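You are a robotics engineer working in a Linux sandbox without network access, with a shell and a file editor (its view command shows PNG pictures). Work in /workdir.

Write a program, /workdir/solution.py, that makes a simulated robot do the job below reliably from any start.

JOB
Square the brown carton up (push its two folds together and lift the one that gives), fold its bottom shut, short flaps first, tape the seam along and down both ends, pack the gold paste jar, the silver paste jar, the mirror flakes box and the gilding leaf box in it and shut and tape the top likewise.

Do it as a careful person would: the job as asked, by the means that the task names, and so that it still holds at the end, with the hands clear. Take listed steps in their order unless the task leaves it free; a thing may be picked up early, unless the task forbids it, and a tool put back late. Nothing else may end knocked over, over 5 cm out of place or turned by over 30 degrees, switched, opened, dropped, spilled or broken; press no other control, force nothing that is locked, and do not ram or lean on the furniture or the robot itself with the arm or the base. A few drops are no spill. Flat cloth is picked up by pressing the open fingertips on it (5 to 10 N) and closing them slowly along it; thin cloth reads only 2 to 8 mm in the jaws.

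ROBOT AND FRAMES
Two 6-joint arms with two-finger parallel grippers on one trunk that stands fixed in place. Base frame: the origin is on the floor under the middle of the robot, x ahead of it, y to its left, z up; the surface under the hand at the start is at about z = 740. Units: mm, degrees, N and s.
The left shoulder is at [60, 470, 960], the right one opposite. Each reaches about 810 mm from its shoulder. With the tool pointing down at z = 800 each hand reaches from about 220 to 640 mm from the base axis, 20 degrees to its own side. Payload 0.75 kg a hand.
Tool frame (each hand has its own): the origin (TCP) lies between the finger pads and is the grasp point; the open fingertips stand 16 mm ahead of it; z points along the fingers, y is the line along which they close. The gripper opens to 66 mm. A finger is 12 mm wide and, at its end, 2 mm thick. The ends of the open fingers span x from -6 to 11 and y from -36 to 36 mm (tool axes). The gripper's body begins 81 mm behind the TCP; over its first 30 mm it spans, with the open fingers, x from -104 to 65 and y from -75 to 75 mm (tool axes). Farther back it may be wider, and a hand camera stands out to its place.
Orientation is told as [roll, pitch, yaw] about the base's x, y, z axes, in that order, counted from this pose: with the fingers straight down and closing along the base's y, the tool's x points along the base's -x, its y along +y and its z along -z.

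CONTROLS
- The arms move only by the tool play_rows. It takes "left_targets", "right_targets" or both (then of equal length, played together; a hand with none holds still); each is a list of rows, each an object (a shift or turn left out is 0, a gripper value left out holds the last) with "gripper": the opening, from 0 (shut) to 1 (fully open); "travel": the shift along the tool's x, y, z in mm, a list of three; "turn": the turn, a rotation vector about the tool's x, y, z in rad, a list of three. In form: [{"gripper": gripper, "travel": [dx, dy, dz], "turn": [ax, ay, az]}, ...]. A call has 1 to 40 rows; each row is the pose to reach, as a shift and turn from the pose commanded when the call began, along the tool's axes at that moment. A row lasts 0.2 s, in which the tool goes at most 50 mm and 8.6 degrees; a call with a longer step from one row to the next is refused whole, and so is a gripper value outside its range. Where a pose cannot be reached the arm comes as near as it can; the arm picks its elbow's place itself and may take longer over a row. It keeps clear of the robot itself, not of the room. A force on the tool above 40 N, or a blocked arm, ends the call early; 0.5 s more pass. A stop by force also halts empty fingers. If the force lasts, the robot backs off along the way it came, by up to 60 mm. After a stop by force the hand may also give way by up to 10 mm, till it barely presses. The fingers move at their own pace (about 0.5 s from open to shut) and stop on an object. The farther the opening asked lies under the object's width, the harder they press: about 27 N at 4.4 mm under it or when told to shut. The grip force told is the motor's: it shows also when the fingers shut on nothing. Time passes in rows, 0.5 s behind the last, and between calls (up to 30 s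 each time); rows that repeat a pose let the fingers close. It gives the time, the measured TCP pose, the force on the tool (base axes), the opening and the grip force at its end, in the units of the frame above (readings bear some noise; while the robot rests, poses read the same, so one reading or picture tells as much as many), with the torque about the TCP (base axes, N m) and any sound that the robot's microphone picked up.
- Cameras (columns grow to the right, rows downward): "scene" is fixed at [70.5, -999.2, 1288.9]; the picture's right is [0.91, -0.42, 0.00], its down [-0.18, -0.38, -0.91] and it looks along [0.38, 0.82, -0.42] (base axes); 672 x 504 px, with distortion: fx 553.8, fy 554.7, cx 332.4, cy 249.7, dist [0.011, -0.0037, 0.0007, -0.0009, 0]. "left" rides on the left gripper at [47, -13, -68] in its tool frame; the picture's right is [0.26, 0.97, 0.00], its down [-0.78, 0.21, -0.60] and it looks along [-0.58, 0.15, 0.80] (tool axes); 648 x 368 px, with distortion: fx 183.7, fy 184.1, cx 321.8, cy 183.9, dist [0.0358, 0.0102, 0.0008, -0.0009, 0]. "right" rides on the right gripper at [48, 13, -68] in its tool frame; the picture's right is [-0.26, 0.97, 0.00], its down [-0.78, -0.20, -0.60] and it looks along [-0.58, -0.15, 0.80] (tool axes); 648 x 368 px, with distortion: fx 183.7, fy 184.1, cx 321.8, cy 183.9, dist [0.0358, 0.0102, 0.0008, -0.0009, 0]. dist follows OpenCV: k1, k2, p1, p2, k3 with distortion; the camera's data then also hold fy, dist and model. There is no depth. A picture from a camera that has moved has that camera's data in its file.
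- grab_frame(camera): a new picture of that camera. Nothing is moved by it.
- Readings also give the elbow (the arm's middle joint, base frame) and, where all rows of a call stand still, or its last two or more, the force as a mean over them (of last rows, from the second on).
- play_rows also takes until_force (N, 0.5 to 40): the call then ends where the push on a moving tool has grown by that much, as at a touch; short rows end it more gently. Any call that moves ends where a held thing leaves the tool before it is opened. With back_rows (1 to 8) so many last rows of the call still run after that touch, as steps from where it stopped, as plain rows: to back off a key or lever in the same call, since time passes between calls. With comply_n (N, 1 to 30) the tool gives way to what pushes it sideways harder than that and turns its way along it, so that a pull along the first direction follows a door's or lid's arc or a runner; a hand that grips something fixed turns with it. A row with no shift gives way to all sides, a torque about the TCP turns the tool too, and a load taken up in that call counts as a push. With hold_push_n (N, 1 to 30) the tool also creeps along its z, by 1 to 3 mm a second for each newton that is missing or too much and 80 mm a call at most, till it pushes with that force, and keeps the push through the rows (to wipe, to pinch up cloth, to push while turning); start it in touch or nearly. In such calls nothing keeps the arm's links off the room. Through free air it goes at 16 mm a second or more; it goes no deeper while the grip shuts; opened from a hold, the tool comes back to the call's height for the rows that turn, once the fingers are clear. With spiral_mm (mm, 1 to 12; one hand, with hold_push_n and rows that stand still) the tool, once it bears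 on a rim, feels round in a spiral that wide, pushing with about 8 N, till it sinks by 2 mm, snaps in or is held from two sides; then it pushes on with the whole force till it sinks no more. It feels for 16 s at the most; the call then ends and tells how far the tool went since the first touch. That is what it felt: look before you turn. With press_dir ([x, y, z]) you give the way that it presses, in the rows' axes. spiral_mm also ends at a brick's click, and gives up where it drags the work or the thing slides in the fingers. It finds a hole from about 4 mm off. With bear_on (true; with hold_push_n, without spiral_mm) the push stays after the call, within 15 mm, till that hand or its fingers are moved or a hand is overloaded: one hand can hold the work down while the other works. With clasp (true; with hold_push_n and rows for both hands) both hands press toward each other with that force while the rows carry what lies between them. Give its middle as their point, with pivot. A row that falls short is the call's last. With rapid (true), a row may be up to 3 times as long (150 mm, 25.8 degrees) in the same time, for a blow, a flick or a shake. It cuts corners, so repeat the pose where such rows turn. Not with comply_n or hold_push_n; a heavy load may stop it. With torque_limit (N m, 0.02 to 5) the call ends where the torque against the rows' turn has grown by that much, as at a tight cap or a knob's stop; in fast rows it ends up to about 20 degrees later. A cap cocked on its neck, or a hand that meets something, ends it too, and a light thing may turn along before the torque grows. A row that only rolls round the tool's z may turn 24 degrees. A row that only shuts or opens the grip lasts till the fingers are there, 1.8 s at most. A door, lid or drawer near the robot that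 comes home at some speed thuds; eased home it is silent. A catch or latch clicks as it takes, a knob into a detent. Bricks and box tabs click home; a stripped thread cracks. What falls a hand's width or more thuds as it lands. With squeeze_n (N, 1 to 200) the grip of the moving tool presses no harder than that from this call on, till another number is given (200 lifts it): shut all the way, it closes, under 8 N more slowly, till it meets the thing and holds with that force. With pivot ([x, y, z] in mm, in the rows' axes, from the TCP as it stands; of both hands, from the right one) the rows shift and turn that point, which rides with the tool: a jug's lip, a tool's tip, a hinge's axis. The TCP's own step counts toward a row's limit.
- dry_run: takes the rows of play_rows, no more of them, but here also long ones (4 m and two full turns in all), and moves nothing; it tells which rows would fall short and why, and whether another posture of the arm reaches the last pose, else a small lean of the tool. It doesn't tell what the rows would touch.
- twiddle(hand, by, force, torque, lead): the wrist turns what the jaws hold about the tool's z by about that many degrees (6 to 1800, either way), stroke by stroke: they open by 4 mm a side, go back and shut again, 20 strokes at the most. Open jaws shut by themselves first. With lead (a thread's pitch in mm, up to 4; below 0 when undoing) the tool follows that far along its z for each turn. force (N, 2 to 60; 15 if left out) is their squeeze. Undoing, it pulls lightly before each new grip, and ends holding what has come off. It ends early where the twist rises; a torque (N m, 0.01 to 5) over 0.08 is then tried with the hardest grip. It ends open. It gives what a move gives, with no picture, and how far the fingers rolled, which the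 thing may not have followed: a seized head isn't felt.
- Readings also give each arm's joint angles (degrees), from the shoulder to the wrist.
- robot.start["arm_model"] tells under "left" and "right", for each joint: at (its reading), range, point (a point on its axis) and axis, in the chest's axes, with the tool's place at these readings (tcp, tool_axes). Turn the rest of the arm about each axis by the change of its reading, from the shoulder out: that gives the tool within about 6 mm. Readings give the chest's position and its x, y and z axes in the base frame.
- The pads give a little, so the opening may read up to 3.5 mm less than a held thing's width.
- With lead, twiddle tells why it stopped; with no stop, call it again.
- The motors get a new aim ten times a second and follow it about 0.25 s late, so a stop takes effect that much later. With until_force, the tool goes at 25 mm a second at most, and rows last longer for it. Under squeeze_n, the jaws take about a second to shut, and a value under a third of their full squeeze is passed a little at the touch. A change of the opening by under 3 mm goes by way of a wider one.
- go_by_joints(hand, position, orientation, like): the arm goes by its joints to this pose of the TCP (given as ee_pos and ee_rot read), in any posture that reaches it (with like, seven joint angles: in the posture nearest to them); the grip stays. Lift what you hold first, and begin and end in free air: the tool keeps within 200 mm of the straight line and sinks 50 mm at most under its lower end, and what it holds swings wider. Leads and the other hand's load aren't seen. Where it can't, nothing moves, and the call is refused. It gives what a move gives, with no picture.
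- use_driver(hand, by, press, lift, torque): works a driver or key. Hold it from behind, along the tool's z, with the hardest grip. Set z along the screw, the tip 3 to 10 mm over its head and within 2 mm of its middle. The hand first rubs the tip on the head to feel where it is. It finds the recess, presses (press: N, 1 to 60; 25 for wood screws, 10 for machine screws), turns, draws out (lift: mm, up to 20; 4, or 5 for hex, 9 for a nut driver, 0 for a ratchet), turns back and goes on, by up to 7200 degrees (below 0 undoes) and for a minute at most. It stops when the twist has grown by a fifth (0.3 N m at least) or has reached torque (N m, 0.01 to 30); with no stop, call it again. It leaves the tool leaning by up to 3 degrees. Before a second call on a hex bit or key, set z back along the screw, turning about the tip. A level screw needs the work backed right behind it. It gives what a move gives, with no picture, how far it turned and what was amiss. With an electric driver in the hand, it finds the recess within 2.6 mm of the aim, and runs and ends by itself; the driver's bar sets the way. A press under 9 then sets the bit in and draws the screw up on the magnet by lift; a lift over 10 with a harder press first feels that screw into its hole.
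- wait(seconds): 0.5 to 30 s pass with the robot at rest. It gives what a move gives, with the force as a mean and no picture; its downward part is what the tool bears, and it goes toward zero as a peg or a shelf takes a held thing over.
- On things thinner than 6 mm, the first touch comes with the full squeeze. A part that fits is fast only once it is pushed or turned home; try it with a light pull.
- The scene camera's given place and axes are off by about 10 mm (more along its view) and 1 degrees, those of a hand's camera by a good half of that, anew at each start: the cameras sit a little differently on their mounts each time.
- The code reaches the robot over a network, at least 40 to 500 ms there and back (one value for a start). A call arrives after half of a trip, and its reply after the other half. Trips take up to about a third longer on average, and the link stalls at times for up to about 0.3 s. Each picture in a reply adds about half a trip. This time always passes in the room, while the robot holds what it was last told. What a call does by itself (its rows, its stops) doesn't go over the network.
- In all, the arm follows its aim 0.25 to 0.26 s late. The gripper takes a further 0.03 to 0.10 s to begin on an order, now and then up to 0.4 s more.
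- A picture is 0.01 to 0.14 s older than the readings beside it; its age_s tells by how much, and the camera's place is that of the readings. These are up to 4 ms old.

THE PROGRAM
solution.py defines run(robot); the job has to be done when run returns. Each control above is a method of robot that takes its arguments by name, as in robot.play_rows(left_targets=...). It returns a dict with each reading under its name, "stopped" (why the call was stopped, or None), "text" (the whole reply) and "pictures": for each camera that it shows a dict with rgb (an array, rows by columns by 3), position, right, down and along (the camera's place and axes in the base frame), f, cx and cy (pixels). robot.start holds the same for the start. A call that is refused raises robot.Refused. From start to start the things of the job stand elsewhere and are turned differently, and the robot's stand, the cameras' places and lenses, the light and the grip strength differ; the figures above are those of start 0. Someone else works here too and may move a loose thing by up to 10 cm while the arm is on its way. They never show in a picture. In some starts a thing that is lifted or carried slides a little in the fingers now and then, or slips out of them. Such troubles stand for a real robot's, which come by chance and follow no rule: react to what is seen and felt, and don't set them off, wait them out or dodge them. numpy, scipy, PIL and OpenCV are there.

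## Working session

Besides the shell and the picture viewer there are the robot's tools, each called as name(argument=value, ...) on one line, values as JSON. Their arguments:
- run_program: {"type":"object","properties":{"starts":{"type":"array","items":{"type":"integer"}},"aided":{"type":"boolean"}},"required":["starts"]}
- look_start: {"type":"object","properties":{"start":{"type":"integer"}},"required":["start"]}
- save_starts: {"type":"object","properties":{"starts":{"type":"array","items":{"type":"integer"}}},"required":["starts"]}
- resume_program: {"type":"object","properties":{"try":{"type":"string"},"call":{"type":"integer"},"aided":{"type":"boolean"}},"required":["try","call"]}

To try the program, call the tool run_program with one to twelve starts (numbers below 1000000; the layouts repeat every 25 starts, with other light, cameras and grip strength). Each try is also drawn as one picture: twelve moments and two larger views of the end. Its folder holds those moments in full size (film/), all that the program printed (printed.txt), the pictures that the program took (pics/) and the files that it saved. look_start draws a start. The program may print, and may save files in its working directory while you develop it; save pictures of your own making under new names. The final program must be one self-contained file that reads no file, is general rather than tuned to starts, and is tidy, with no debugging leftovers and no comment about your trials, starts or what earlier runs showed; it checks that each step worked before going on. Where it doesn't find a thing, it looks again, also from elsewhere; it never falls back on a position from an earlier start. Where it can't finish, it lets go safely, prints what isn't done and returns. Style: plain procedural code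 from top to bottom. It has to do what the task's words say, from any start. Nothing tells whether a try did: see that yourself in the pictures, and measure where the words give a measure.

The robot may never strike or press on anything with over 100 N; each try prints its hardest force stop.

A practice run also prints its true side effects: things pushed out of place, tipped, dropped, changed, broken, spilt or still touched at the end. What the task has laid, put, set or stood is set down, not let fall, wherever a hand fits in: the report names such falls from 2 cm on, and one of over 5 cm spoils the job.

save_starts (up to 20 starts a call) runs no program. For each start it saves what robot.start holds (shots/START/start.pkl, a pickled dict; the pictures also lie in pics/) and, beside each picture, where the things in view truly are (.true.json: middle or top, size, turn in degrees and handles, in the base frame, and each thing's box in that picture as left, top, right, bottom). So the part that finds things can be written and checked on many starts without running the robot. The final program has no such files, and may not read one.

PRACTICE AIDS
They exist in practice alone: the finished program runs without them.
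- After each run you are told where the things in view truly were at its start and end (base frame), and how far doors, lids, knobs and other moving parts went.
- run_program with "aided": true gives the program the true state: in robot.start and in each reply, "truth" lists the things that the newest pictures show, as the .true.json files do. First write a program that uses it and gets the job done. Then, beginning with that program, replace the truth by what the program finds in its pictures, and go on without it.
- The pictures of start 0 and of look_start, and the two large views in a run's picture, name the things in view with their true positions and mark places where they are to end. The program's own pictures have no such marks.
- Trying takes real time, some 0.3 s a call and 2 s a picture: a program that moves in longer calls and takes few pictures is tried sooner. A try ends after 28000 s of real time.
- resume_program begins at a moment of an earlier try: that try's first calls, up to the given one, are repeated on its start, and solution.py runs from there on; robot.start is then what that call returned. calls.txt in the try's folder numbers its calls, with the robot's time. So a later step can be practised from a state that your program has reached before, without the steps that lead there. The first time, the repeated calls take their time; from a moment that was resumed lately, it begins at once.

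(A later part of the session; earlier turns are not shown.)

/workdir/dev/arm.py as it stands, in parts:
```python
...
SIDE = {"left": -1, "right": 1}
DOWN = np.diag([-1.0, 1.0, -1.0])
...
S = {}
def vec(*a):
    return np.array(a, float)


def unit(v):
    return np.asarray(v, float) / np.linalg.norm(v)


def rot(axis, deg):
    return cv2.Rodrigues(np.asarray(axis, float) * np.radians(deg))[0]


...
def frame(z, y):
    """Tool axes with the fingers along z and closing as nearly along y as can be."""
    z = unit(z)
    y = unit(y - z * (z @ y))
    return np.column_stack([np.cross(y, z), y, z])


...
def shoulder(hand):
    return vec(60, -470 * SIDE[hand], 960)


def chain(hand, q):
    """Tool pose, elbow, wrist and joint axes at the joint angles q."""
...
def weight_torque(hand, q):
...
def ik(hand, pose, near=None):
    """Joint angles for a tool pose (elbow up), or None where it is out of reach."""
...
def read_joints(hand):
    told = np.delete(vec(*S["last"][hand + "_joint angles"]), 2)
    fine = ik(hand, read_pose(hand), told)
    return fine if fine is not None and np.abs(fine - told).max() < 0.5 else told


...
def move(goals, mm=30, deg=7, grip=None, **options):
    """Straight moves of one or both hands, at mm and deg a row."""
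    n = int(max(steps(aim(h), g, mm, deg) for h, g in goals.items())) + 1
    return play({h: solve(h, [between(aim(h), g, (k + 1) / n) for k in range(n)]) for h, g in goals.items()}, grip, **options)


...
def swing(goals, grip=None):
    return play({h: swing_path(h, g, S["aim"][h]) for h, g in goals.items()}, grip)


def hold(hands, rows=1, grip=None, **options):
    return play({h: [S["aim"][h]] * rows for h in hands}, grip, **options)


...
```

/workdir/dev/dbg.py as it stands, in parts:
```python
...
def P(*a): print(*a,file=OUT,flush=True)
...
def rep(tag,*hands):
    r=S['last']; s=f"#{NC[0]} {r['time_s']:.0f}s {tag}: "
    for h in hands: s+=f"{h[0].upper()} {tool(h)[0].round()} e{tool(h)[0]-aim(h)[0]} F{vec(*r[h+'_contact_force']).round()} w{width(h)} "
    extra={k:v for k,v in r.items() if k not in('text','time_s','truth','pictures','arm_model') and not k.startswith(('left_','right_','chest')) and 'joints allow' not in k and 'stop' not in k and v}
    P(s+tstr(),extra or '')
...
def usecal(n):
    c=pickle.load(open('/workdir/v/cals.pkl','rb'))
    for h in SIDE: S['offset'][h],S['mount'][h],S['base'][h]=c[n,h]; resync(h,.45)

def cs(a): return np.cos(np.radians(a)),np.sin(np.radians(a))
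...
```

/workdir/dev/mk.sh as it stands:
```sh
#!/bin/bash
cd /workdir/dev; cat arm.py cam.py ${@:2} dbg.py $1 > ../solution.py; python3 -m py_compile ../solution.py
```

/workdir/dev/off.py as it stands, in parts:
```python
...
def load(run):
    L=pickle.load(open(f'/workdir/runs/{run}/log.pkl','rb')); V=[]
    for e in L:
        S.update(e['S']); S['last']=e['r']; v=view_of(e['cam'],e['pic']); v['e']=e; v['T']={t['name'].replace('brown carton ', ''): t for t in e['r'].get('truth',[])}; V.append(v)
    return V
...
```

View /workdir/start0/pics/000_scene.png

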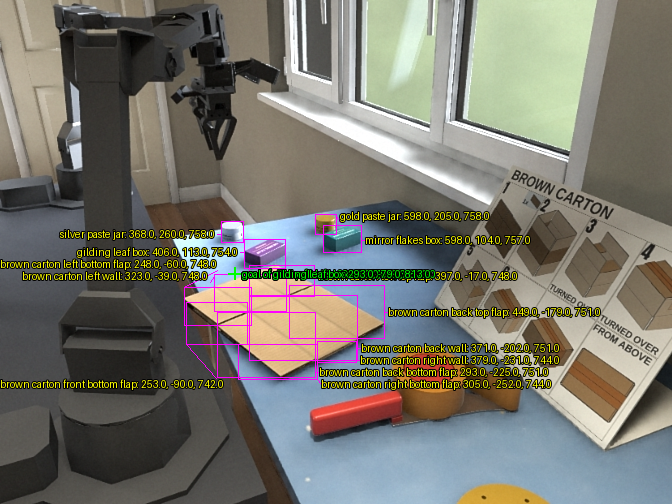

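```bash
cd /workdir; python3 -c "
import json
for t in json.load(open('shots/7/pics/000_scene.true.json')) if isinstance(json.load(open('shots/7/pics/000_scene.true.json')),list) else [json.load(open('shots/7/pics/000_scene.true.json'))]: print(t)
" | cut -c1-5000; ls v shots/7 shots/7/pics runs/008_start7; cat dev/e5.py
```

```text
{'time_s': 0.0, 'things': [{'name': 'brown carton', 'centre': [355.0, -29.0, 742.0], 'size': [200.0, 91.0, 4.0], 'yaw': -97.0, 'tilt': 0, 'foot_top_z': [740.0, 743.0], 'box': [268, 338, 392, 376]}, {'name': 'gold paste jar', 'centre': [338.0, 167.0, 758.0], 'size': [52.0, 52.0, 36.0], 'yaw': 19.0, 'tilt': 0, 'foot_top_z': [740.0, 776.0], 'box': [211, 362, 255, 410]}, {'name': 'brown carton inside', 'top': [315.0, -24.0, 813.0], 'size': [188.0, 128.0], 'yaw': -97.0}, {'name': 'silver paste jar', 'centre': [446.0, 137.0, 758.0], 'size': [52.0, 52.0, 36.0], 'yaw': -123.0, 'tilt': 0, 'foot_top_z': [740.0, 776.0], 'box': [191, 317, 230, 358]}, {'name': 'mirror flakes box', 'centre': [610.0, 169.0, 757.0], 'size': [80.0, 46.0, 34.0], 'yaw': 85.0, 'tilt': 0, 'foot_top_z': [740.0, 774.0], 'box': [107, 275, 170, 322]}, {'name': 'gilding leaf box', 'centre': [431.0, 245.0, 754.0], 'size': [85.0, 50.0, 28.0], 'yaw': -179.0, 'tilt': 0, 'foot_top_z': [740.0, 768.0], 'box': [108, 346, 178, 411]}, {'name': 'brown carton left wall', 'centre': [358.0, 1.0, 748.0], 'moves': 'turns', 'axis': [-0.99, 0.12, 0.0], 'pivot': [350.0, -68.0, 749.0], 'now': 2.0, 'shut_open': [90.0, 0.0], 'box': [269, 308, 386, 372]}, {'name': 'brown carton left bottom flap', 'centre': [281.0, 10.0, 748.0], 'handles': [[251.0, -9.0, 749.0]], 'moves': 'turns', 'axis': [-0.12, -0.99, 0.03], 'pivot': [317.0, 6.0, 748.0], 'now': 0.0, 'shut_open': [90.0, 0.0], 'box': [302, 336, 408, 398]},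 {'name': 'brown carton front bottom flap', 'centre': [274.0, -19.0, 742.0], 'handles': [[250.0, 16.0, 742.0]], 'moves': 'turns', 'axis': [0.12, 0.99, 0.0], 'pivot': [309.0, -23.0, 742.0], 'now': 0.0, 'shut_open': [90.0, 0.0], 'box': [303, 340, 409, 399]}, {'name': 'brown carton left top flap', 'centre': [435.0, -8.0, 748.0], 'handles': [[462.0, -11.0, 748.0]], 'moves': 'turns', 'axis': [0.12, 0.99, -0.03], 'pivot': [400.0, -3.0, 748.0], 'now': 0.0, 'shut_open': [90.0, 0.0], 'box': [250, 288, 352, 338]}, {'name': 'brown carton front top flap', 'centre': [435.0, -38.0, 742.0], 'handles': [[462.0, -41.0, 742.0]], 'moves': 'turns', 'axis': [-0.12, -0.99, 0.0], 'pivot': [400.0, -34.0, 742.0], 'now': 0.0, 'shut_open': [90.0, 0.0], 'box': [249, 289, 352, 339]}, {'name': 'brown carton back wall', 'centre': [338.0, -167.0, 751.0], 'moves': 'turns', 'axis': [-0.99, 0.12, 0.0], 'pivot': [326.0, -267.0, 749.0], 'now': 178.0, 'shut_open': [90.0, 0.0], 'box': [351, 272, 493, 338]}, {'name': 'brown carton back bottom flap', 'centre': [257.0, -158.0, 751.0], 'handles': [[227.0, -187.0, 751.0]], 'moves': 'turns', 'axis': [-0.12, -0.99, 0.0], 'pivot': [293.0, -162.0, 751.0], 'now': 0.0, 'shut_open': [90.0, 0.0], 'box': [390, 298, 504, 354]}, {'name': 'brown carton back top flap', 'centre': [419.0, -177.0, 751.0], 'handles': [[446.0, -180.0, 751.0]], 'moves': 'turns', 'axis': [0.12, 0.99, 0.0], 'pivot': [384.0, -173.0, 751.0], 'now': 0.0, 'shut_open': [90.0, 0.0], 'box': [329, 255, 452, 306]}]}
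runs/008_start7:
calls.txt
film
film.png
log.pkl
out.txt
pics
printed.txt
reads.pkl
s024_scene_.png
s027_right_.png
s032_right_.png
s034_scene_.png
s039_scene_.png
solution.py
states.pkl

shots/7:
pics
start.pkl

shots/7/pics:
000_left.json
000_left.png
000_left.true.json
000_right.json
000_right.png
000_right.true.json
000_scene.json
000_scene.png
000_scene.true.json

v:
a.png
cal.pkl
cals.pkl
f_left00.png
f_left01.png
f_left02.png
f_left03.png
f_left04.png
f_left05.png
f_left06.png
f_left07.png
f_left08.png
f_left09.png
f_left10.png
f_left11.png
f_left12.png
f_left13.png
f_left14.png
f_left15.png
f_left16.png
f_left17.png
f_left18.png
f_left19.png
f_left20.png
f_left21.png
f_right00.png
f_right01.png
f_right02.png
f_right03.png
f_right04.png
f_right05.png
f_right06.png
f_right07.png
f_right08.png
f_right09.png
f_right10.png
f_right11.png
f_right12.png
f_right13.png
f_right14.png
f_right15.png
f_right16.png
f_right17.png
f_right18.png
f_right19.png
f_right20.png
f_right21.png
m0.png
m1.png
def experiment():
    a7=truth()['brown carton']['centre'][0]<400
    usecal(7 if a7 else 19)
    if a7: shift_item('gold paste jar',(520,255)); shift_item('silver paste jar',(590,260))
    else: shift_item('gold paste jar',(300,260)); shift_item('silver paste jar',(380,265))
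    W,u,v=flatframe()
    c,s=cs(50); RL=frame(u*c-Z*s,-Z)
    RR=frame(-Z,-v) if a7 else frame(-u*c-Z*s,Z)
    tipL=lambda a,z:(W(a,0,z)-16*RL[:,2],RL); tipR=lambda a,z:(W(a+(7 if a7 else 0),0,z)-16*RR[:,2],RR)
    swing({'left':tipL(-112,70),'right':tipR(254,70)},{'left':0,'right':1 if a7 else 0})
    zr=1 if a7 else 7
    move({'left':tipL(-110,4),'right':tipR(250,zr+1)},mm=12); settle('left','right'); rep('down','left','right')
    move({'left':tipL(-110,-3)},mm=2); rep('table','left')
    move({'left':tipL(-102,-1),'right':tipR(243,zr)},mm=2); rep('touch','left','right'); shot('left'); shot('right')
    for k in (4,8,12,16):
        move({'left':tipL(-102+k,-1),'right':tipR(243-k,zr+(k-4))},mm=2); rep(f'push{k}','left','right')
    shot('scene')
    for a in (15,22,30):
        c,s=cs(a); move({'right':tipR(100+140*c-12,zr-5+140*s)},mm=3); rep(f'a{a}','left','right')
        if truth()['left wall']['now']<4: break
```

```bash
cd /workdir; cat dev/off.py; cat > dev/a9.py <<'E'
import pickle,glob,numpy as np
exec(open('/workdir/dev/arm.py').read())
np.set_printoptions(precision=3,suppress=True,linewidth=200)
S['load']={h:(0,np.zeros(3)) for h in SIDE}
rows=[]
for run in sorted(glob.glob('runs/00[5-8]*')):
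    try: R=pickle.load(open(run+'/reads.pkl','rb')); ST=pickle.load(open(run+'/states.pkl','rb'))
    except Exception as e: print(run,e); continue
    bad=False
    for n in sorted(R):
        if R[n]['stopped']: bad=True
        if bad or n not in ST: continue
        S['last']=R[n]
        for h in SIDE:
            q=read_joints(h); qc=ik(h,ST[n]['sent'][h],q)
            if qc is None: continue
            (p,Rm),el,wr,ax=chain(h,q); b=shoulder(h); J=np.array([b,b,el,wr,wr,wr])
            F=vec(*R[n][h+'_contact_force']); T=vec(*R[n][h+'_ft_torque'])
            tau=np.cross(ax,p-J)@F/1000+ax@T
            rows.append((run,n,h,qc-q,tau,weight_torque(h,q),q))
print(len(rows))
pickle.dump(rows,open('v/stiff.pkl','wb'))
for key in sorted({(r[0],r[2]) for r in rows}):
    rr=[r for r in rows if (r[0],r[2])==key]
    D=np.array([r[3] for r in rr]);T=np.array([r[4] for r in rr]);G=np.array([r[5] for r in rr])
    s=f'{key[0][5:]} {key[1][0]} {len(rr)}: '
    for j in range(6):
        A=np.c_[T[:,j],G[:,j],np.ones(len(rr))]
        x=np.linalg.lstsq(A,D[:,j],rcond=None)[0]; s+=f"[{x[0]:.2f} {x[1]:.2f} {x[2]:.2f} e{np.std(A@x-D[:,j]):.2f}/{np.std(D[:,j]):.2f}] "
    print(s)
E
python3 dev/a9.py
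```

```text
import pickle,glob,sys
for f in ['arm','cam']: exec(open(f'/workdir/dev/{f}.py').read())
np.set_printoptions(precision=1,suppress=True,linewidth=220)
def load(run):
    L=pickle.load(open(f'/workdir/runs/{run}/log.pkl','rb')); V=[]
    for e in L:
        S.update(e['S']); S['last']=e['r']; v=view_of(e['cam'],e['pic']); v['e']=e; v['T']={t['name'].replace('brown carton ', ''): t for t in e['r'].get('truth',[])}; V.append(v)
    return V
def rectify(v,F,xs,ys,z,k):
    gx,gy=np.meshgrid(np.arange(*xs,1/k),np.arange(ys[1],ys[0],-1/k))
    uv=project(v,np.stack([gx,gy,0*gx+z],-1)@F[1].T+F[0]).astype(np.float32)
    im=cv2.remap(v['rgb'][...,::-1],uv[...,0],uv[...,1],cv2.INTER_CUBIC); o=im.copy()
    for x in range(xs[0],xs[1],20): cv2.line(o,(int((x-xs[0])*k),0),(int((x-xs[0])*k),9999),(0,255,0),1); cv2.putText(im,str(x),(int((x-xs[0])*k)+2,12),0,.4,(255,255,255))
    for y in range(ys[0],ys[1],20): cv2.line(o,(0,int((ys[1]-y)*k)),(9999,int((ys[1]-y)*k)),(0,255,0),1); cv2.putText(im,str(y),(2,int((ys[1]-y)*k)-2),0,.4,(255,255,255))
    return cv2.addWeighted(im,.75,o,.25,0)
runs/005_start19 [Errno 2] No such file or directory: 'runs/005_start19/reads.pkl'
runs/005_start7 [Errno 2] No such file or directory: 'runs/005_start7/reads.pkl'
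runs/006_start7 [Errno 2] No such file or directory: 'runs/006_start7/reads.pkl'
runs/007_start19 [Errno 2] No such file or directory: 'runs/007_start19/reads.pkl'
runs/007_start7 [Errno 2] No such file or directory: 'runs/007_start7/reads.pkl'
36
008_start7 l 18: [-0.06 0.00 0.07 e0.09/0.09] [-0.48 -0.79 5.06 e0.30/1.04] [-0.16 -0.06 -0.02 e0.13/0.17] [-1.26 -4.65 -0.03 e0.16/0.36] [-0.20 -1.15 -0.15 e0.07/0.13] [3.26 -99.37 -0.82 e0.16/0.33] 
008_start7 r 18: [0.11 0.00 -0.05 e0.12/0.13] [-0.45 -0.08 0.13 e0.73/1.18] [-0.27 0.12 -0.40 e0.27/0.46] [-0.04 0.22 -0.13 e0.25/0.25] [0.08 -0.76 -0.24 e0.25/0.32] [-1.11 -0.72 -0.05 e0.30/0.31] 
```

```bash
cd /workdir; python3 - <<'E'
import json,glob,pickle
for s in range(25):
    T={}
    for f in glob.glob(f'shots/{s}/pics/*.true.json'):
        for t in json.load(open(f))['things']: T[t['name']]=t
    g=lambda n:(tuple(int(x) for x in T[n]['centre'][:2])+(int(T[n]['yaw']),)) if n in T else None
    print(s,'C',g('brown carton'),'gun',g('red tape gun'),[g(n)[:2] if g(n) else None for n in('gold paste jar','silver paste jar','mirror flakes box','gilding leaf box')])
R=pickle.load(open('runs/008_start7/reads.pkl','rb')); print([k for k in R[20]])
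print(pickle.load(open('shots/7/start.pkl','rb'))['text'][:1500])
E
tail -5 runs/008_start7/calls.txt | cut -c1-300
```

```text
0 C (331, -67, -74) gun None [(598, 205), (368, 260), (598, 104), (406, 113)]
1 C (412, -181, -39) gun (428, -476, 22) [(563, 130), (475, 141), (506, -13), (374, 139)]
2 C (356, -129, -99) gun None [(399, 54), (325, 143), (587, 32), (578, 155)]
3 C (456, -247, -28) gun (501, -562, 20) [(372, -47), (566, -46), (453, -38), (463, 127)]
4 C (336, -99, -63) gun None [(313, 186), (618, 43), (393, 84), (562, -83)]
5 C (350, -120, -85) gun (450, -538, 3) [(514, 111), (278, 116), (611, 84), (560, -101)]
6 C (387, -180, -67) gun None [(207, -32), (500, 97), (301, 57), (523, -6)]
7 C (355, -29, -97) gun None [(338, 167), (446, 137), (610, 169), (431, 245)]
8 C (405, -260, -90) gun (439, -626, 10) [(430, 67), (321, 92), (533, 46), (593, -94)]
9 C None gun None [(591, 186), (429, 40), (344, 97), (550, 46)]
10 C (395, -97, -75) gun None [(622, 70), (356, 73), (367, 219), (528, 105)]
11 C (406, -83, -37) gun None [(437, 130), (317, 242), (636, 163), (496, 259)]
12 C (446, -203, -70) gun (483, -522, 15) [(365, 151), (492, 133), (492, 27), (605, 34)]
13 C (405, -110, -90) gun None [(586, 137), (299, 128), (461, 40), (434, 200)]
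14 C (369, -242, -85) gun None [(294, 83), (585, -69), (304, -37), (451, 38)]
15 C (361, -93, -103) gun (425, -416, 2) [(306, 98), (406, 68), (576, 168), (598, -18)]
16 C (371, -129, -69) gun None [(306, 206), (565, 169), (337, 93), (454, 64)]
17 C (407, -251, -60) gun None [(606, 37), (477, 50), (387, 71), (432, -75)]
18 C (431, -283, -62) gun None [(350, -65), (467, -95), (619, -156), (578, 51)]
19 C (446, -75, -84) gun (429, -413, 18) [(464, 104), (322, 161), (536, 230), (639, 115)]
20 C (438, -174, -60) gun (436, -530, 21) [(294, -27), (473, 139), (432, 3), (560, 61)]
21 C (385, -70, 16) gun (421, -385, 6) [(311, 218), (454, 268), (410, 167), (525, 178)]
22 C (488, -140, -86) gun None [(452, 162), (326, 88), (420, 68), (543, 78)]
23 C (439, -281, -76) gun None [(305, -81), (314, 85), (420, -78), (646, -159)]
24 C (484, -133, -78) gun None [(410, 146), (496, 236), (504, 99), (636, 87)]
['stopped', 'time_s', 'left_ee_pos', 'left_ee_rot', 'left_contact_force', 'left_ft_torque', 'left_gripper_width', 'left_grasp_force', 'left_joint angles', 'left_elbow', 'right_ee_pos', 'right_ee_rot', 'right_contact_force', 'right_ft_torque', 'right_gripper_width', 'right_grasp_force', 'right_joint angles', 'right_elbow', "right joints allow a turn about the tool's z of", 'chest position', 'chest axes', 'truth']
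time_s: 0.0
left_ee_pos: [365.4, 203.5, 1048.0]
left_ee_rot: [0.4, 0.6, 0.0]
left_contact_force: [-0.2, -0.4, 0.0]
left_ft_torque: [0.01, -0.03, -0.01]
left_gripper_width: 65.9
left_grasp_force: 0.1
left_joint angles: [41.1, 9.4, 0.0, 80.3, 0.1, 91.0, 41.0]
left_elbow: [140.8, 399.0, 1246.1]
right_ee_pos: [349.7, -52.7, 986.8]
right_ee_rot: [-0.7, 0.4, 0.1]
right_contact_force: [-0.3, -0.7, -0.3]
right_ft_torque: [0.0, -0.03, -0.02]
right_gripper_width: 65.9
right_grasp_force: 0.1
right_joint angles: [55.2, 32.3, 0.0, 56.8, 0.0, 91.7, 55.1]
right_elbow: [180.0, -297.0, 1182.0]
chest position: [-0.1, 0.0, 960.0]
chest axes: [[1.0, 0.0004, 0.0], [-0.0004, 1.0, 0.0], [0.0, 0.0, 1.0]]
35 54.6 s play_rows
36 56.2 s play_rows
37 59.2 s play_rows
38 63.8 s play_rows
39 63.9 s grab_frame
```

```bash
cd /workdir; cat > dev/e7.py <<'E'
def sync(h,pose=None):
    p,R=pose or S['sent'][h]
    S['last']=S['robot'].go_by_joints(hand=h,position=p.tolist(),orientation=Rot.from_matrix(R@DOWN.T).as_euler('xyz',degrees=True).tolist(),like=S['last'][h+'_joint angles'])
    S['sent'][h]=(p,R)
def experiment():
    usecal(7)
    for h in SIDE:
        rep('before',h); sync(h); rep('sync',h)
    P(S['last']['text'])
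    c,s=cs(50)
    for pl,Rl,pr,Rr in (((540,40),DOWN,(300,-340),DOWN),((540,30),frame(unit([1,-1,0])*c-Z*s,unit([1,1,0])),(540,-230),frame(unit([0.3,1,0])*c-Z*s,-X))):
        G={'left':(vec(*pl,756),Rl),'right':(vec(*pr,756),Rr)}
        at=lambda d:{h:(p+d,R) for h,(p,R) in G.items()}
        swing(at(90*Z),{'left':0,'right':0}); move(at(10*Z))
        for d in ((0,0,0),(0,0,-8),(0,0,-16),(0,0,-24),(12,0,-24),(-12,0,-24),(0,12,-24),(0,-12,-24),(0,0,-30),(0,0,-12),(0,0,20),(0,0,90)):
            move(at(vec(*d)),mm=8); rep(str(d),'left','right')
E
dev/mk.sh e7.py
```

```text
(no output)
```

run_program(starts=[7], aided=true)

```text
start 7: the program ran to its end; ended at 2 s after 2 calls; force stops 0; side effects: none; picture: runs/009_start7/film.png
truly, at the start (base frame, mm): brown carton middle [355.0, -29.0, 742.0], turned -97.0 degrees; gold paste jar middle [338.0, 167.0, 758.0], turned 19.0 degrees; brown carton inside top [315.0, -24.0, 813.0], turned -97.0 degrees; silver paste jar middle [446.0, 137.0, 758.0], turned -123.0 degrees; mirror flakes box middle [610.0, 169.0, 757.0], turned 85.0 degrees; gilding leaf box middle [431.0, 245.0, 754.0], turned -179.0 degrees; brown carton left wall middle [358.0, 1.0, 748.0], turned to 2.0 degrees (shut 90.0, open 0.0); brown carton left bottom flap middle [281.0, 10.0, 748.0], turned to 0.0 degrees (shut 90.0, open 0.0); brown carton front bottom flap middle [274.0, -19.0, 742.0], turned to 0.0 degrees (shut 90.0, open 0.0); brown carton left top flap middle [435.0, -8.0, 748.0], turned to 0.0 degrees (shut 90.0, open 0.0); brown carton front top flap middle [435.0, -38.0, 742.0], turned to 0.0 degrees (shut 90.0, open 0.0); brown carton back wall middle [338.0, -167.0, 751.0], turned to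 178.0 degrees (shut 90.0, open 0.0); brown carton back bottom flap middle [257.0, -158.0, 751.0], turned to 0.0 degrees (shut 90.0, open 0.0); brown carton back top flap middle [419.0, -177.0, 751.0], turned to 0.0 degrees (shut 90.0, open 0.0)
truly, at the end (base frame, mm): brown carton middle [355.0, -29.0, 742.0], turned -97.0 degrees; gold paste jar middle [338.0, 167.0, 758.0], turned 19.0 degrees; brown carton inside top [315.0, -24.0, 813.0], turned -97.0 degrees; silver paste jar middle [446.0, 137.0, 758.0], turned -123.0 degrees; mirror flakes box middle [610.0, 169.0, 757.0], turned 85.0 degrees; gilding leaf box middle [431.0, 245.0, 754.0], turned -179.0 degrees; brown carton left wall middle [358.0, 1.0, 748.0], turned to 2.0 degrees (shut 90.0, open 0.0); brown carton left bottom flap middle [281.0, 10.0, 748.0], turned to 0.0 degrees (shut 90.0, open 0.0); brown carton left top flap middle [435.0, -8.0, 748.0], turned to 0.0 degrees (shut 90.0, open 0.0); brown carton front bottom flap middle [274.0, -19.0, 742.0], turned to 0.0 degrees (shut 90.0, open 0.0); brown carton front top flap middle [435.0, -38.0, 742.0], turned to 0.0 degrees (shut 90.0, open 0.0); brown carton back wall middle [338.0, -167.0, 751.0], turned to 178.0 degrees (shut 90.0, open 0.0); brown carton back bottom flap middle [257.0, -158.0, 751.0], turned to 0.0 degrees (shut 90.0, open 0.0); brown carton back top flap middle [419.0, -177.0, 751.0], turned to 0.0 degrees (shut 90.0, open 0.0)
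truly, parts that move: brown carton left wall turns from 90 (shut) to 0 (open) degrees: 2 at the start, 2 to 2 on the way, 2 at the end; brown carton left bottom flap turns from 90 (shut) to 0 (open) degrees: 0 at the start, 0 to 0 on the way, 0 at the end; brown carton front bottom flap turns from 90 (shut) to 0 (open) degrees: 0 at the start, 0 to 0 on the way, 0 at the end; brown carton left top flap turns from 90 (shut) to 0 (open) degrees: 0 at the start, 0 to 0 on the way, 0 at the end; brown carton front top flap turns from 90 (shut) to 0 (open) degrees: 0 at the start, 0 to 0 on the way, 0 at the end; brown carton back wall turns from 90 (shut) to 0 (open) degrees: 178 at the start, 178 to 178 on the way, 178 at the end; brown carton back bottom flap turns from 90 (shut) to 0 (open) degrees: 0 at the start, 0 to 0 on the way, 0 at the end; brown carton back top flap turns from 90 (shut) to 0 (open) degrees: 0 at the start, 0 to 0 on the way, 0 at the end
EXC
```

```bash
cd /workdir; cut -c1-200 runs/009_start7/out.txt; sed -i 's/00\[5-8\]/009/' dev/a9.py; python3 dev/a9.py
```

```text
#0 0s before: L [ 362.  201. 1048.] e[0. 0. 0.] F[-0. -0.  0.] w65.9 ton[355, -29, 742] y-97 t0 wall 2 B:l0,f0,b0 T:l0,f0,b0  
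#1 1s sync: L [ 362.  201. 1048.] e[ 0.2 -0.3 -0.1] F[ 2. -2.  1.] w65.9 ton[355, -29, 742] y-97 t0 wall 2 B:l0,f0,b0 T:l0,f0,b0  
#1 1s before: R [348. -52. 988.] e[ 0.2 -0.2  0. ] F[-2. -2. -1.] w65.9 ton[355, -29, 742] y-97 t0 wall 2 B:l0,f0,b0 T:l0,f0,b0  
#2 2s sync: R [348. -52. 988.] e[ 0.2 -0.1  0. ] F[-1.  1.  1.] w65.9 ton[355, -29, 742] y-97 t0 wall 2 B:l0,f0,b0 T:l0,f0,b0  
time_s: 1.6
left_ee_pos: [365.3, 203.5, 1048.0]
left_ee_rot: [0.4, 0.6, 0.0]
left_contact_force: [-2.8, 3.0, -1.4]
left_ft_torque: [-0.16, -0.13, 0.0]
left_gripper_width: 65.9
left_grasp_force: 0.0
left_joint angles: [41.1, 9.4, 0.0, 80.3, 0.1, 91.1, 41.0]
left_elbow: [140.8, 399.0, 1246.1]
right_ee_pos: [349.9, -52.8, 986.8]
right_ee_rot: [-0.7, 0.4, 0.1]
right_contact_force: [-0.9, 0.9, 0.8]
right_ft_torque: [-0.05, 0.09, 0.0]
right_gripper_width: 65.9
right_grasp_force: 0.1
right_joint angles: [55.2, 32.3, 0.0, 56.8, -0.1, 91.7, 55.1]
right_elbow: [180.0, -297.0, 1182.0]
chest position: [-0.1, 0.0, 960.0]
chest axes: [[1.0, 0.0, 0.0], [0.0, 1.0, 0.0], [0.0, 0.0, 1.0]]
Traceback (most recent call last):
  File "solution.py", line 360, in run
    try: experiment()
         ~~~~~~~~~~^^
  File "solution.py", line 393, in experiment
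    swing(at(90*Z),{'left':0,'right':0}); move(at(10*Z))
    ~~~~~^^^^^^^^^^^^^^^^^^^^^^^^^^^^^^^
  File "solution.py", line 246, in swing
    return play({h: swing_path(h, g, S["aim"][h]) for h, g in goals.items()}, grip)
                    ~~~~~~~~~~^^^^^^^^^^^^^^^^^^^
  File "solution.py", line 233, in swing_path
    raise Trouble(f"the {hand} hand can't reach {np.round(goal[0])}")
<run_path>.Trouble: the left hand can't reach [540.  40. 846.]

real 1
4
009_start7 l 2: [0.01 0.00 -0.01 e0.00/0.00] [-0.06 -0.08 -0.01 e0.00/0.01] [0.02 -0.06 -0.02 e0.00/0.02] [-0.16 -0.00 -0.04 e0.00/0.00] [-0.15 0.01 0.09 e0.00/0.08] [0.01 -0.00 -0.01 e0.00/0.00] 
009_start7 r 2: [-0.01 0.00 0.03 e0.00/0.00] [0.03 -0.08 -0.01 e0.00/0.01] [-0.04 -0.05 -0.01 e0.00/0.02] [-0.00 -0.00 -0.03 e0.00/0.00] [0.03 -0.00 -0.02 e0.00/0.01] [-0.65 -0.00 0.02 e0.00/0.00] 
```

```bash
cd /workdir; sed -i 's/(((540,40),DOWN/(((515,120),rot(Z,-37)@DOWN/; /P(S\[.last.\]\[.text/d' dev/e7.py; dev/mk.sh e7.py
```

```text
(no output)
```

run_program(starts=[7], aided=true)

```text
start 7: the program ran to its end; ended at 11 s after 8 calls; force stops 3, the hardest at 58 N; side effects: none; picture: runs/010_start7/film.png
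truly, at the start (base frame, mm): brown carton middle [355.0, -29.0, 742.0], turned -97.0 degrees; gold paste jar middle [338.0, 167.0, 758.0], turned 19.0 degrees; brown carton inside top [315.0, -24.0, 813.0], turned -97.0 degrees; silver paste jar middle [446.0, 137.0, 758.0], turned -123.0 degrees; mirror flakes box middle [610.0, 169.0, 757.0], turned 85.0 degrees; gilding leaf box middle [431.0, 245.0, 754.0], turned -179.0 degrees; brown carton left wall middle [358.0, 1.0, 748.0], turned to 2.0 degrees (shut 90.0, open 0.0); brown carton left bottom flap middle [281.0, 10.0, 748.0], turned to 0.0 degrees (shut 90.0, open 0.0); brown carton front bottom flap middle [274.0, -19.0, 742.0], turned to 0.0 degrees (shut 90.0, open 0.0); brown carton left top flap middle [435.0, -8.0, 748.0], turned to 0.0 degrees (shut 90.0, open 0.0); brown carton front top flap middle [435.0, -38.0, 742.0], turned to 0.0 degrees (shut 90.0, open 0.0); brown carton back wall middle [338.0, -167.0, 751.0], turned to 178.0 degrees (shut 90.0, open 0.0); brown carton back bottom flap middle [257.0, -158.0, 751.0], turned to 0.0 degrees (shut 90.0, open 0.0); brown carton back top flap middle [419.0, -177.0, 751.0], turned to 0.0 degrees (shut 90.0, open 0.0)
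truly, at the end (base frame, mm): brown carton middle [355.0, -29.0, 742.0], turned -97.0 degrees; gold paste jar middle [338.0, 167.0, 758.0], turned 19.0 degrees; brown carton inside top [315.0, -24.0, 813.0], turned -97.0 degrees; silver paste jar middle [510.0, 168.0, 758.0], turned 154.0 degrees; mirror flakes box middle [610.0, 169.0, 757.0], turned 85.0 degrees; gilding leaf box middle [431.0, 245.0, 754.0], turned -179.0 degrees; brown carton right wall middle [335.0, -198.0, 744.0], turned to 2.0 degrees (shut 90.0, open 0.0); brown carton left top flap middle [435.0, -8.0, 748.0], turned to 0.0 degrees (shut 90.0, open 0.0); brown carton right bottom flap middle [258.0, -188.0, 744.0], turned to -0.0 degrees (shut 90.0, open 0.0); brown carton back wall middle [338.0, -167.0, 751.0], turned to 178.0 degrees (shut 90.0, open 0.0); brown carton front top flap middle [435.0, -38.0, 742.0], turned to 0.0 degrees (shut 90.0, open 0.0); red tape gun middle [428.0, -451.0, 769.0], turned 19.0 degrees; brown carton back bottom flap middle [257.0, -158.0, 751.0], turned to 0.0 degrees (shut 90.0, open 0.0); brown carton back top flap middle [419.0, -177.0, 751.0], turned to 0.0 degrees (shut 90.0, open 0.0); brown carton left wall middle [358.0, 1.0, 748.0], turned to 2.0 degrees (shut 90.0, open 0.0); brown carton left bottom flap middle [281.0, 10.0, 748.0], turned to 0.0 degrees (shut 90.0, open 0.0)
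truly, parts that move: brown carton left wall turns from 90 (shut) to 0 (open) degrees: 2 at the start, 2 to 2 on the way, 2 at the end; brown carton left bottom flap turns from 90 (shut) to 0 (open) degrees: 0 at the start, 0 to 0 on the way, 0 at the end; brown carton front bottom flap turns from 90 (shut) to 0 (open) degrees: 0 at the start, 0 to 0 on the way, 0 at the end; brown carton left top flap turns from 90 (shut) to 0 (open) degrees: 0 at the start, 0 to 0 on the way, 0 at the end; brown carton front top flap turns from 90 (shut) to 0 (open) degrees: 0 at the start, 0 to 0 on the way, 0 at the end; brown carton back wall turns from 90 (shut) to 0 (open) degrees: 178 at the start, 178 to 178 on the way, 178 at the end; brown carton back bottom flap turns from 90 (shut) to 0 (open) degrees: 0 at the start, 0 to 0 on the way, 0 at the end; brown carton back top flap turns from 90 (shut) to 0 (open) degrees: 0 at the start, 0 to 0 on the way, 0 at the end
EXC
```

```bash
cd /workdir; cut -c1-150 runs/010_start7/out.txt; sed -i 's/009/010/' dev/a9.py; python3 dev/a9.py
```

```text
#0 0s before: L [ 362.  201. 1048.] e[0. 0. 0.] F[-0. -0.  0.] w65.9 ton[355, -29, 742] y-97 t0 wall 2 B:l0,f0,b0 T:l0,f0,b0  
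#1 1s sync: L [ 362.  201. 1048.] e[ 0.2 -0.3 -0.1] F[ 2. -2.  1.] w65.9 ton[355, -29, 742] y-97 t0 wall 2 B:l0,f0,b0 T:l0,f0,b0  
#1 1s before: R [348. -52. 988.] e[ 0.2 -0.2  0. ] F[-2. -2. -1.] w65.9 ton[355, -29, 742] y-97 t0 wall 2 B:l0,f0,b0 T:l0,f0,b0  
#2 2s sync: R [348. -52. 988.] e[ 0.2 -0.1  0. ] F[-1.  1.  1.] w65.9 ton[355, -29, 742] y-97 t0 wall 2 B:l0,f0,b0 T:l0,f0,b0  
#5 7s (0, 0, 0): L [515. 120. 757.] e[0.2 0.1 0.6] F[-0. -1.  2.] w0.0 R [ 300. -340.  757.] e[-0.1 -0.3  1.4] F[-0. -1. 11.] w0.0 ton[355, -29, 742] 
#6 STOPPED stopped in row 2 (right hand): the force on the tool passed its limit at 48 N (the readings are from after the
#6 8s (0, 0, -8): L [515. 120. 755.] e[0. 0. 0.] F[-9.  7.  0.] w0.0 R [ 300. -340.  757.] e[0. 0. 0.] F[-5. -4. 31.] w0.4 ton[355, -29, 742] y-97 t0 
#7 STOPPED stopped in row 3 (right hand): the force on the tool passed its limit at 53 N (the readings are from after the
#7 9s (0, 0, -16): L [519. 117. 756.] e[0. 0. 0.] F[ 8. -6. -0.] w0.0 R [ 300. -340.  757.] e[0. 0. 0.] F[-1. -1.  9.] w0.4 ton[355, -29, 742] y-97 t0
#8 STOPPED stopped in row 3 (right hand): the force on the tool passed its limit at 58 N (the readings are from after the
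#8 10s (0, 0, -24): L [522. 115. 760.] e[0. 0. 0.] F[-0.  0. -1.] w0.0 R [ 300. -340.  757.] e[0. 0. 0.] F[-1. -1.  9.] w0.4 ton[355, -29, 742] y-97 t
Traceback (most recent call last):
  File "solution.py", line 360, in run
    try: experiment()
         ~~~~~~~~~~^^
  File "solution.py", line 394, in experiment
    move(at(vec(*d)),mm=8); rep(str(d),'left','right')
    ~~~~^^^^^^^^^^^^^^^^^^
  File "solution.py", line 226, in move
    return play({h: solve(h, [between(aim(h), g, (k + 1) / n) for k in range(n)]) for h, g in goals.items()}, grip, **options)
                    ~~~~~^^^^^^^^^^^^^^^^^^^^^^^^^^^^^^^^^^^^^^^^^^^^^^^^^^^^^^^^
  File "solution.py", line 218, in solve
    raise Trouble(f"the {hand} hand can't reach {np.round(pose[0])} {q}")
<run_path>.Trouble: the left hand can't reach [527. 120. 732.] [37.2 68.  39.  -0.1 73.4 -0.2]

real 8
10
010_start7 l 5: [0.00 0.00 -0.07 e0.06/0.06] [-0.10 0.09 -1.02 e0.05/0.24] [-0.14 2.22 -8.63 e0.17/0.26] [0.01 2.52 -0.29 e0.01/0.09] [-0.15 1.18 -0.04 e0.04/0.20] [-13.42 -16.13 -0.10 e0.06/0.12] 
010_start7 r 5: [0.01 0.00 -0.15 e0.18/0.18] [-0.71 0.17 -2.01 e0.36/0.79] [-0.23 0.02 -0.17 e0.07/0.21] [-0.02 -2.64 0.32 e0.01/0.12] [0.01 -5.20 0.41 e0.02/0.13] [-3.86 231.69 0.39 e0.14/0.29] 
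```

```bash
cd /workdir; cat > dev/e7.py <<'E'
def sync(h,pose=None):
    p,R=pose or S['sent'][h]
    S['last']=S['robot'].go_by_joints(hand=h,position=p.tolist(),orientation=Rot.from_matrix(R@DOWN.T).as_euler('xyz',degrees=True).tolist(),like=S['last'][h+'_joint angles'])
    S['sent'][h]=(p,R)
def jt(h,F):
    (p,Rm),el,wr,ax=chain(h,S['aim'][h]); b=shoulder(h); J=np.array([b,b,el,wr,wr,wr])
    return np.cross(ax,p-J)@F/1000
def experiment():
    usecal(7)
    for h in SIDE: sync(h)
    c,s=cs(50)
    for pl,Rl,pr,Rr in (((290,260),rot(Z,-37)@DOWN,(520,-200),DOWN),((540,30),frame(unit([1,-1,0])*c-Z*s,unit([1,1,0])),(540,-230),frame(unit([0.3,1,0])*c-Z*s,-X))):
        G={'left':(vec(*pl,756),Rl),'right':(vec(*pr,756),Rr)}
        at=lambda d:{h:(p+d,R) for h,(p,R) in G.items()}
        swing(at(90*Z),{'left':0,'right':0}); move(at(10*Z)); move(at(0*Z),mm=3)
        for d in ((0,0,-5),(0,0,-10),(0,0,-15),(8,0,-15),(-8,0,-15),(0,8,-15),(0,-8,-15),(0,0,-20),(0,0,-8),(0,0,0)):
            for h in SIDE: S['trim'][h]=vec(.3,.15,.12,.5,.25,1)*jt(h,vec(*d))
            hold(list(SIDE),3); rep(str(d),'left','right')
        move(at(90*Z))
    rng=np.random.default_rng(0)
    for k in range(14):
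        for h in SIDE: S['trim'][h]=rng.normal(size=6)*.5
        if k%2==0:
            swing({h:(vec(rng.uniform(300,450),-SIDE[h]*rng.uniform(150,300),rng.uniform(900,1050)),rot(rng.normal(size=3),25)@DOWN) for h in SIDE})
        hold(list(SIDE),3)
E
dev/mk.sh e7.py
```

```text
(no output)
```

run_program(starts=[7], aided=true)

```text
start 7: the program ran to its end; ended at 89 s after 51 calls; force stops 0; side effects: none; picture: runs/011_start7/film.png
truly, at the start (base frame, mm): brown carton middle [355.0, -29.0, 742.0], turned -97.0 degrees; gold paste jar middle [338.0, 167.0, 758.0], turned 19.0 degrees; brown carton inside top [315.0, -24.0, 813.0], turned -97.0 degrees; silver paste jar middle [446.0, 137.0, 758.0], turned -123.0 degrees; mirror flakes box middle [610.0, 169.0, 757.0], turned 85.0 degrees; gilding leaf box middle [431.0, 245.0, 754.0], turned -179.0 degrees; brown carton left wall middle [358.0, 1.0, 748.0], turned to 2.0 degrees (shut 90.0, open 0.0); brown carton left bottom flap middle [281.0, 10.0, 748.0], turned to 0.0 degrees (shut 90.0, open 0.0); brown carton front bottom flap middle [274.0, -19.0, 742.0], turned to 0.0 degrees (shut 90.0, open 0.0); brown carton left top flap middle [435.0, -8.0, 748.0], turned to 0.0 degrees (shut 90.0, open 0.0); brown carton front top flap middle [435.0, -38.0, 742.0], turned to 0.0 degrees (shut 90.0, open 0.0); brown carton back wall middle [338.0, -167.0, 751.0], turned to 178.0 degrees (shut 90.0, open 0.0); brown carton back bottom flap middle [257.0, -158.0, 751.0], turned to 0.0 degrees (shut 90.0, open 0.0); brown carton back top flap middle [419.0, -177.0, 751.0], turned to 0.0 degrees (shut 90.0, open 0.0)
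truly, at the end (base frame, mm): brown carton middle [355.0, -29.0, 742.0], turned -97.0 degrees; gold paste jar middle [338.0, 167.0, 758.0], turned 19.0 degrees; brown carton inside top [315.0, -24.0, 813.0], turned -97.0 degrees; silver paste jar middle [446.0, 137.0, 758.0], turned -123.0 degrees; mirror flakes box middle [610.0, 169.0, 757.0], turned 85.0 degrees; gilding leaf box middle [431.0, 245.0, 754.0], turned -179.0 degrees; brown carton back top flap middle [419.0, -177.0, 751.0], turned to 0.0 degrees (shut 90.0, open 0.0); brown carton back wall middle [338.0, -167.0, 751.0], turned to 178.0 degrees (shut 90.0, open 0.0); red tape gun middle [428.0, -451.0, 769.0], turned 19.0 degrees; brown carton back bottom flap middle [257.0, -158.0, 751.0], turned to 0.0 degrees (shut 90.0, open 0.0); brown carton left wall middle [358.0, 1.0, 748.0], turned to 2.0 degrees (shut 90.0, open 0.0); brown carton left bottom flap middle [281.0, 10.0, 748.0], turned to 0.0 degrees (shut 90.0, open 0.0); brown carton front top flap middle [435.0, -38.0, 742.0], turned to 0.0 degrees (shut 90.0, open 0.0); brown carton left top flap middle [435.0, -8.0, 748.0], turned to 0.0 degrees (shut 90.0, open 0.0); brown carton front bottom flap middle [274.0, -19.0, 742.0], turned to 0.0 degrees (shut 90.0, open 0.0); mirror ring middle [430.0, -695.0, 744.0], turned -90.0 degrees
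truly, parts that move: brown carton left wall turns from 90 (shut) to 0 (open) degrees: 2 at the start, 2 to 2 on the way, 2 at the end; brown carton left bottom flap turns from 90 (shut) to 0 (open) degrees: 0 at the start, 0 to 0 on the way, 0 at the end; brown carton front bottom flap turns from 90 (shut) to 0 (open) degrees: 0 at the start, 0 to 0 on the way, 0 at the end; brown carton left top flap turns from 90 (shut) to 0 (open) degrees: 0 at the start, 0 to 0 on the way, 0 at the end; brown carton front top flap turns from 90 (shut) to 0 (open) degrees: 0 at the start, 0 to 0 on the way, 0 at the end; brown carton back wall turns from 90 (shut) to 0 (open) degrees: 178 at the start, 178 to 178 on the way, 178 at the end; brown carton back bottom flap turns from 90 (shut) to 0 (open) degrees: 0 at the start, 0 to 0 on the way, 0 at the end; brown carton back top flap turns from 90 (shut) to 0 (open) degrees: 0 at the start, 0 to 0 on the way, 0 at the end
```

```bash
cd /workdir; cut -c1-140 runs/011_start7/out.txt; sed -i 's/010/011/' dev/a9.py; python3 dev/a9.py
```

```text
#6 7s (0, 0, -5): L [289. 261. 755.] e[-1.   0.8 -1.3] F[ 1. -1. 13.] w0.0 R [ 521. -201.  757.] e[ 0.8 -0.5  0.9] F[ 4.  2. 11.] w0.0 ton[3
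#7 9s (0, 0, -10): L [289. 261. 755.] e[-1.   0.8 -1.4] F[ 0. -0. 14.] w0.0 R [ 521. -201.  757.] e[ 0.8 -0.6  0.8] F[ 1.  1. 17.] w0.0 ton[
#8 10s (0, 0, -15): L [289. 261. 755.] e[-1.1  0.8 -1.3] F[ 2. -3. 16.] w0.0 R [ 521. -201.  757.] e[ 0.9 -0.6  0.9] F[-2. -1. 16.] w0.0 ton
#9 11s (8, 0, -15): L [289. 261. 755.] e[-0.9  0.9 -1.4] F[-3. -3. 15.] w0.0 R [ 521. -201.  757.] e[ 0.9 -0.6  0.8] F[-4.  0. 14.] w0.0 ton
#10 12s (-8, 0, -15): L [289. 261. 755.] e[-1.   1.  -1.3] F[ 7. -2. 17.] w0.0 R [ 521. -201.  757.] e[ 0.8 -0.6  0.9] F[10.  2. 18.] w0.0 t
#11 13s (0, 8, -15): L [289. 261. 755.] e[-1.   1.1 -1.3] F[ 0. -7. 13.] w0.0 R [ 521. -200.  757.] e[ 0.9 -0.5  1. ] F[ 1. -6. 16.] w0.0 to
#12 15s (0, -8, -15): L [289. 261. 755.] e[-1.   0.8 -1.3] F[ 0.  5. 15.] w0.0 R [ 521. -201.  757.] e[ 0.8 -0.7  0.8] F[ 5. 10. 18.] w0.0 t
#13 16s (0, 0, -20): L [289. 261. 755.] e[-1.1  0.9 -1.3] F[ 2. -1. 20.] w0.0 R [ 521. -201.  757.] e[ 0.9 -0.6  0.9] F[ 5.  4. 19.] w0.0 to
#14 17s (0, 0, -8): L [289. 261. 755.] e[-1.1  0.9 -1.3] F[-1.  1.  9.] w0.0 R [ 521. -201.  757.] e[ 0.8 -0.6  0.9] F[-3. -1. 12.] w0.0 ton
#15 18s (0, 0, 0): L [289. 261. 755.] e[-1.2  0.8 -1.3] F[-2.  2.  5.] w0.0 R [ 521. -201.  757.] e[ 0.7 -0.6  0.9] F[-3. -1.  7.] w0.0 ton[
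#20 28s (0, 0, -5): L [541.  29. 757.] e[ 1.5 -0.8  1.5] F[-4.  3.  7.] w0.0 R [ 543. -231.  759.] e[ 2.9 -0.8  3.3] F[-10.  -4.  12.] w0.0 
#21 29s (0, 0, -10): L [542.  29. 757.] e[ 1.6 -0.8  1.4] F[-8.  6. 11.] w0.0 R [ 543. -231.  759.] e[ 2.9 -0.9  3.2] F[-9. -4. 16.] w0.0 to
#22 30s (0, 0, -15): L [542.  29. 757.] e[ 1.6 -0.8  1.4] F[-6.  6. 12.] w0.0 R [ 543. -231.  759.] e[ 3.  -1.1  3.2] F[-7. -3. 18.] w0.0 to
#23 32s (8, 0, -15): L [542.  29. 757.] e[ 1.7 -0.8  1.3] F[-6. -1. 12.] w0.0 R [ 543. -231.  759.] e[ 3.1 -1.1  3.1] F[-14.  -2.  16.] w0.0
#24 33s (-8, 0, -15): L [542.  29. 757.] e[ 1.6 -0.9  1.4] F[-4.  9. 15.] w0.0 R [ 543. -231.  759.] e[ 3.  -1.1  3.1] F[ 3. -4. 18.] w0.0 t
#25 34s (0, 8, -15): L [542.  29. 757.] e[ 1.8 -0.7  1.3] F[-10.   1.  14.] w0.0 R [ 543. -231.  759.] e[ 3.2 -0.9  3. ] F[ -4. -11.  20.] w
#26 35s (0, -8, -15): L [542.  29. 757.] e[ 1.8 -1.   1.4] F[-6. 12. 15.] w0.0 R [ 543. -231.  759.] e[ 3.  -1.3  3. ] F[-2.  4. 15.] w0.0 t
#27 36s (0, 0, -20): L [542.  29. 757.] e[ 1.8 -0.8  1.3] F[-0.  1. 18.] w0.0 R [ 543. -231.  759.] e[ 3.1 -1.2  3. ] F[-5. -3. 19.] w0.0 to
#28 38s (0, 0, -8): L [542.  29. 757.] e[ 1.8 -0.9  1.3] F[-8.  7. 14.] w0.0 R [ 543. -231.  759.] e[ 3.1 -1.2  3. ] F[-6. -3. 14.] w0.0 ton
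#29 39s (0, 0, 0): L [543.  29. 758.] e[ 2.7 -1.4  1.9] F[ 2. -3.  2.] w0.0 R [ 544. -231.  759.] e[ 4.3 -1.1  3.1] F[-2. -1.  5.] w0.0 ton[
real 64
102
011_start7 l 51: [-0.30 0.00 -0.01 e0.16/0.36] [-0.25 0.03 -1.10 e0.56/0.99] [-0.15 -0.06 -0.02 e0.23/0.39] [-0.56 -0.88 0.06 e0.36/0.41] [-0.08 -0.16 -0.03 e0.31/0.32] [-0.33 -1.58 -0.03 e0.36/0.37] 
011_start7 r 51: [-0.29 0.00 0.01 e0.16/0.37] [-0.24 -0.15 0.27 e0.59/1.02] [-0.13 -0.07 0.01 e0.21/0.38] [-0.64 -0.81 0.06 e0.22/0.36] [-0.13 -0.41 -0.11 e0.31/0.34] [-2.07 0.84 -0.07 e0.30/0.31] 
```

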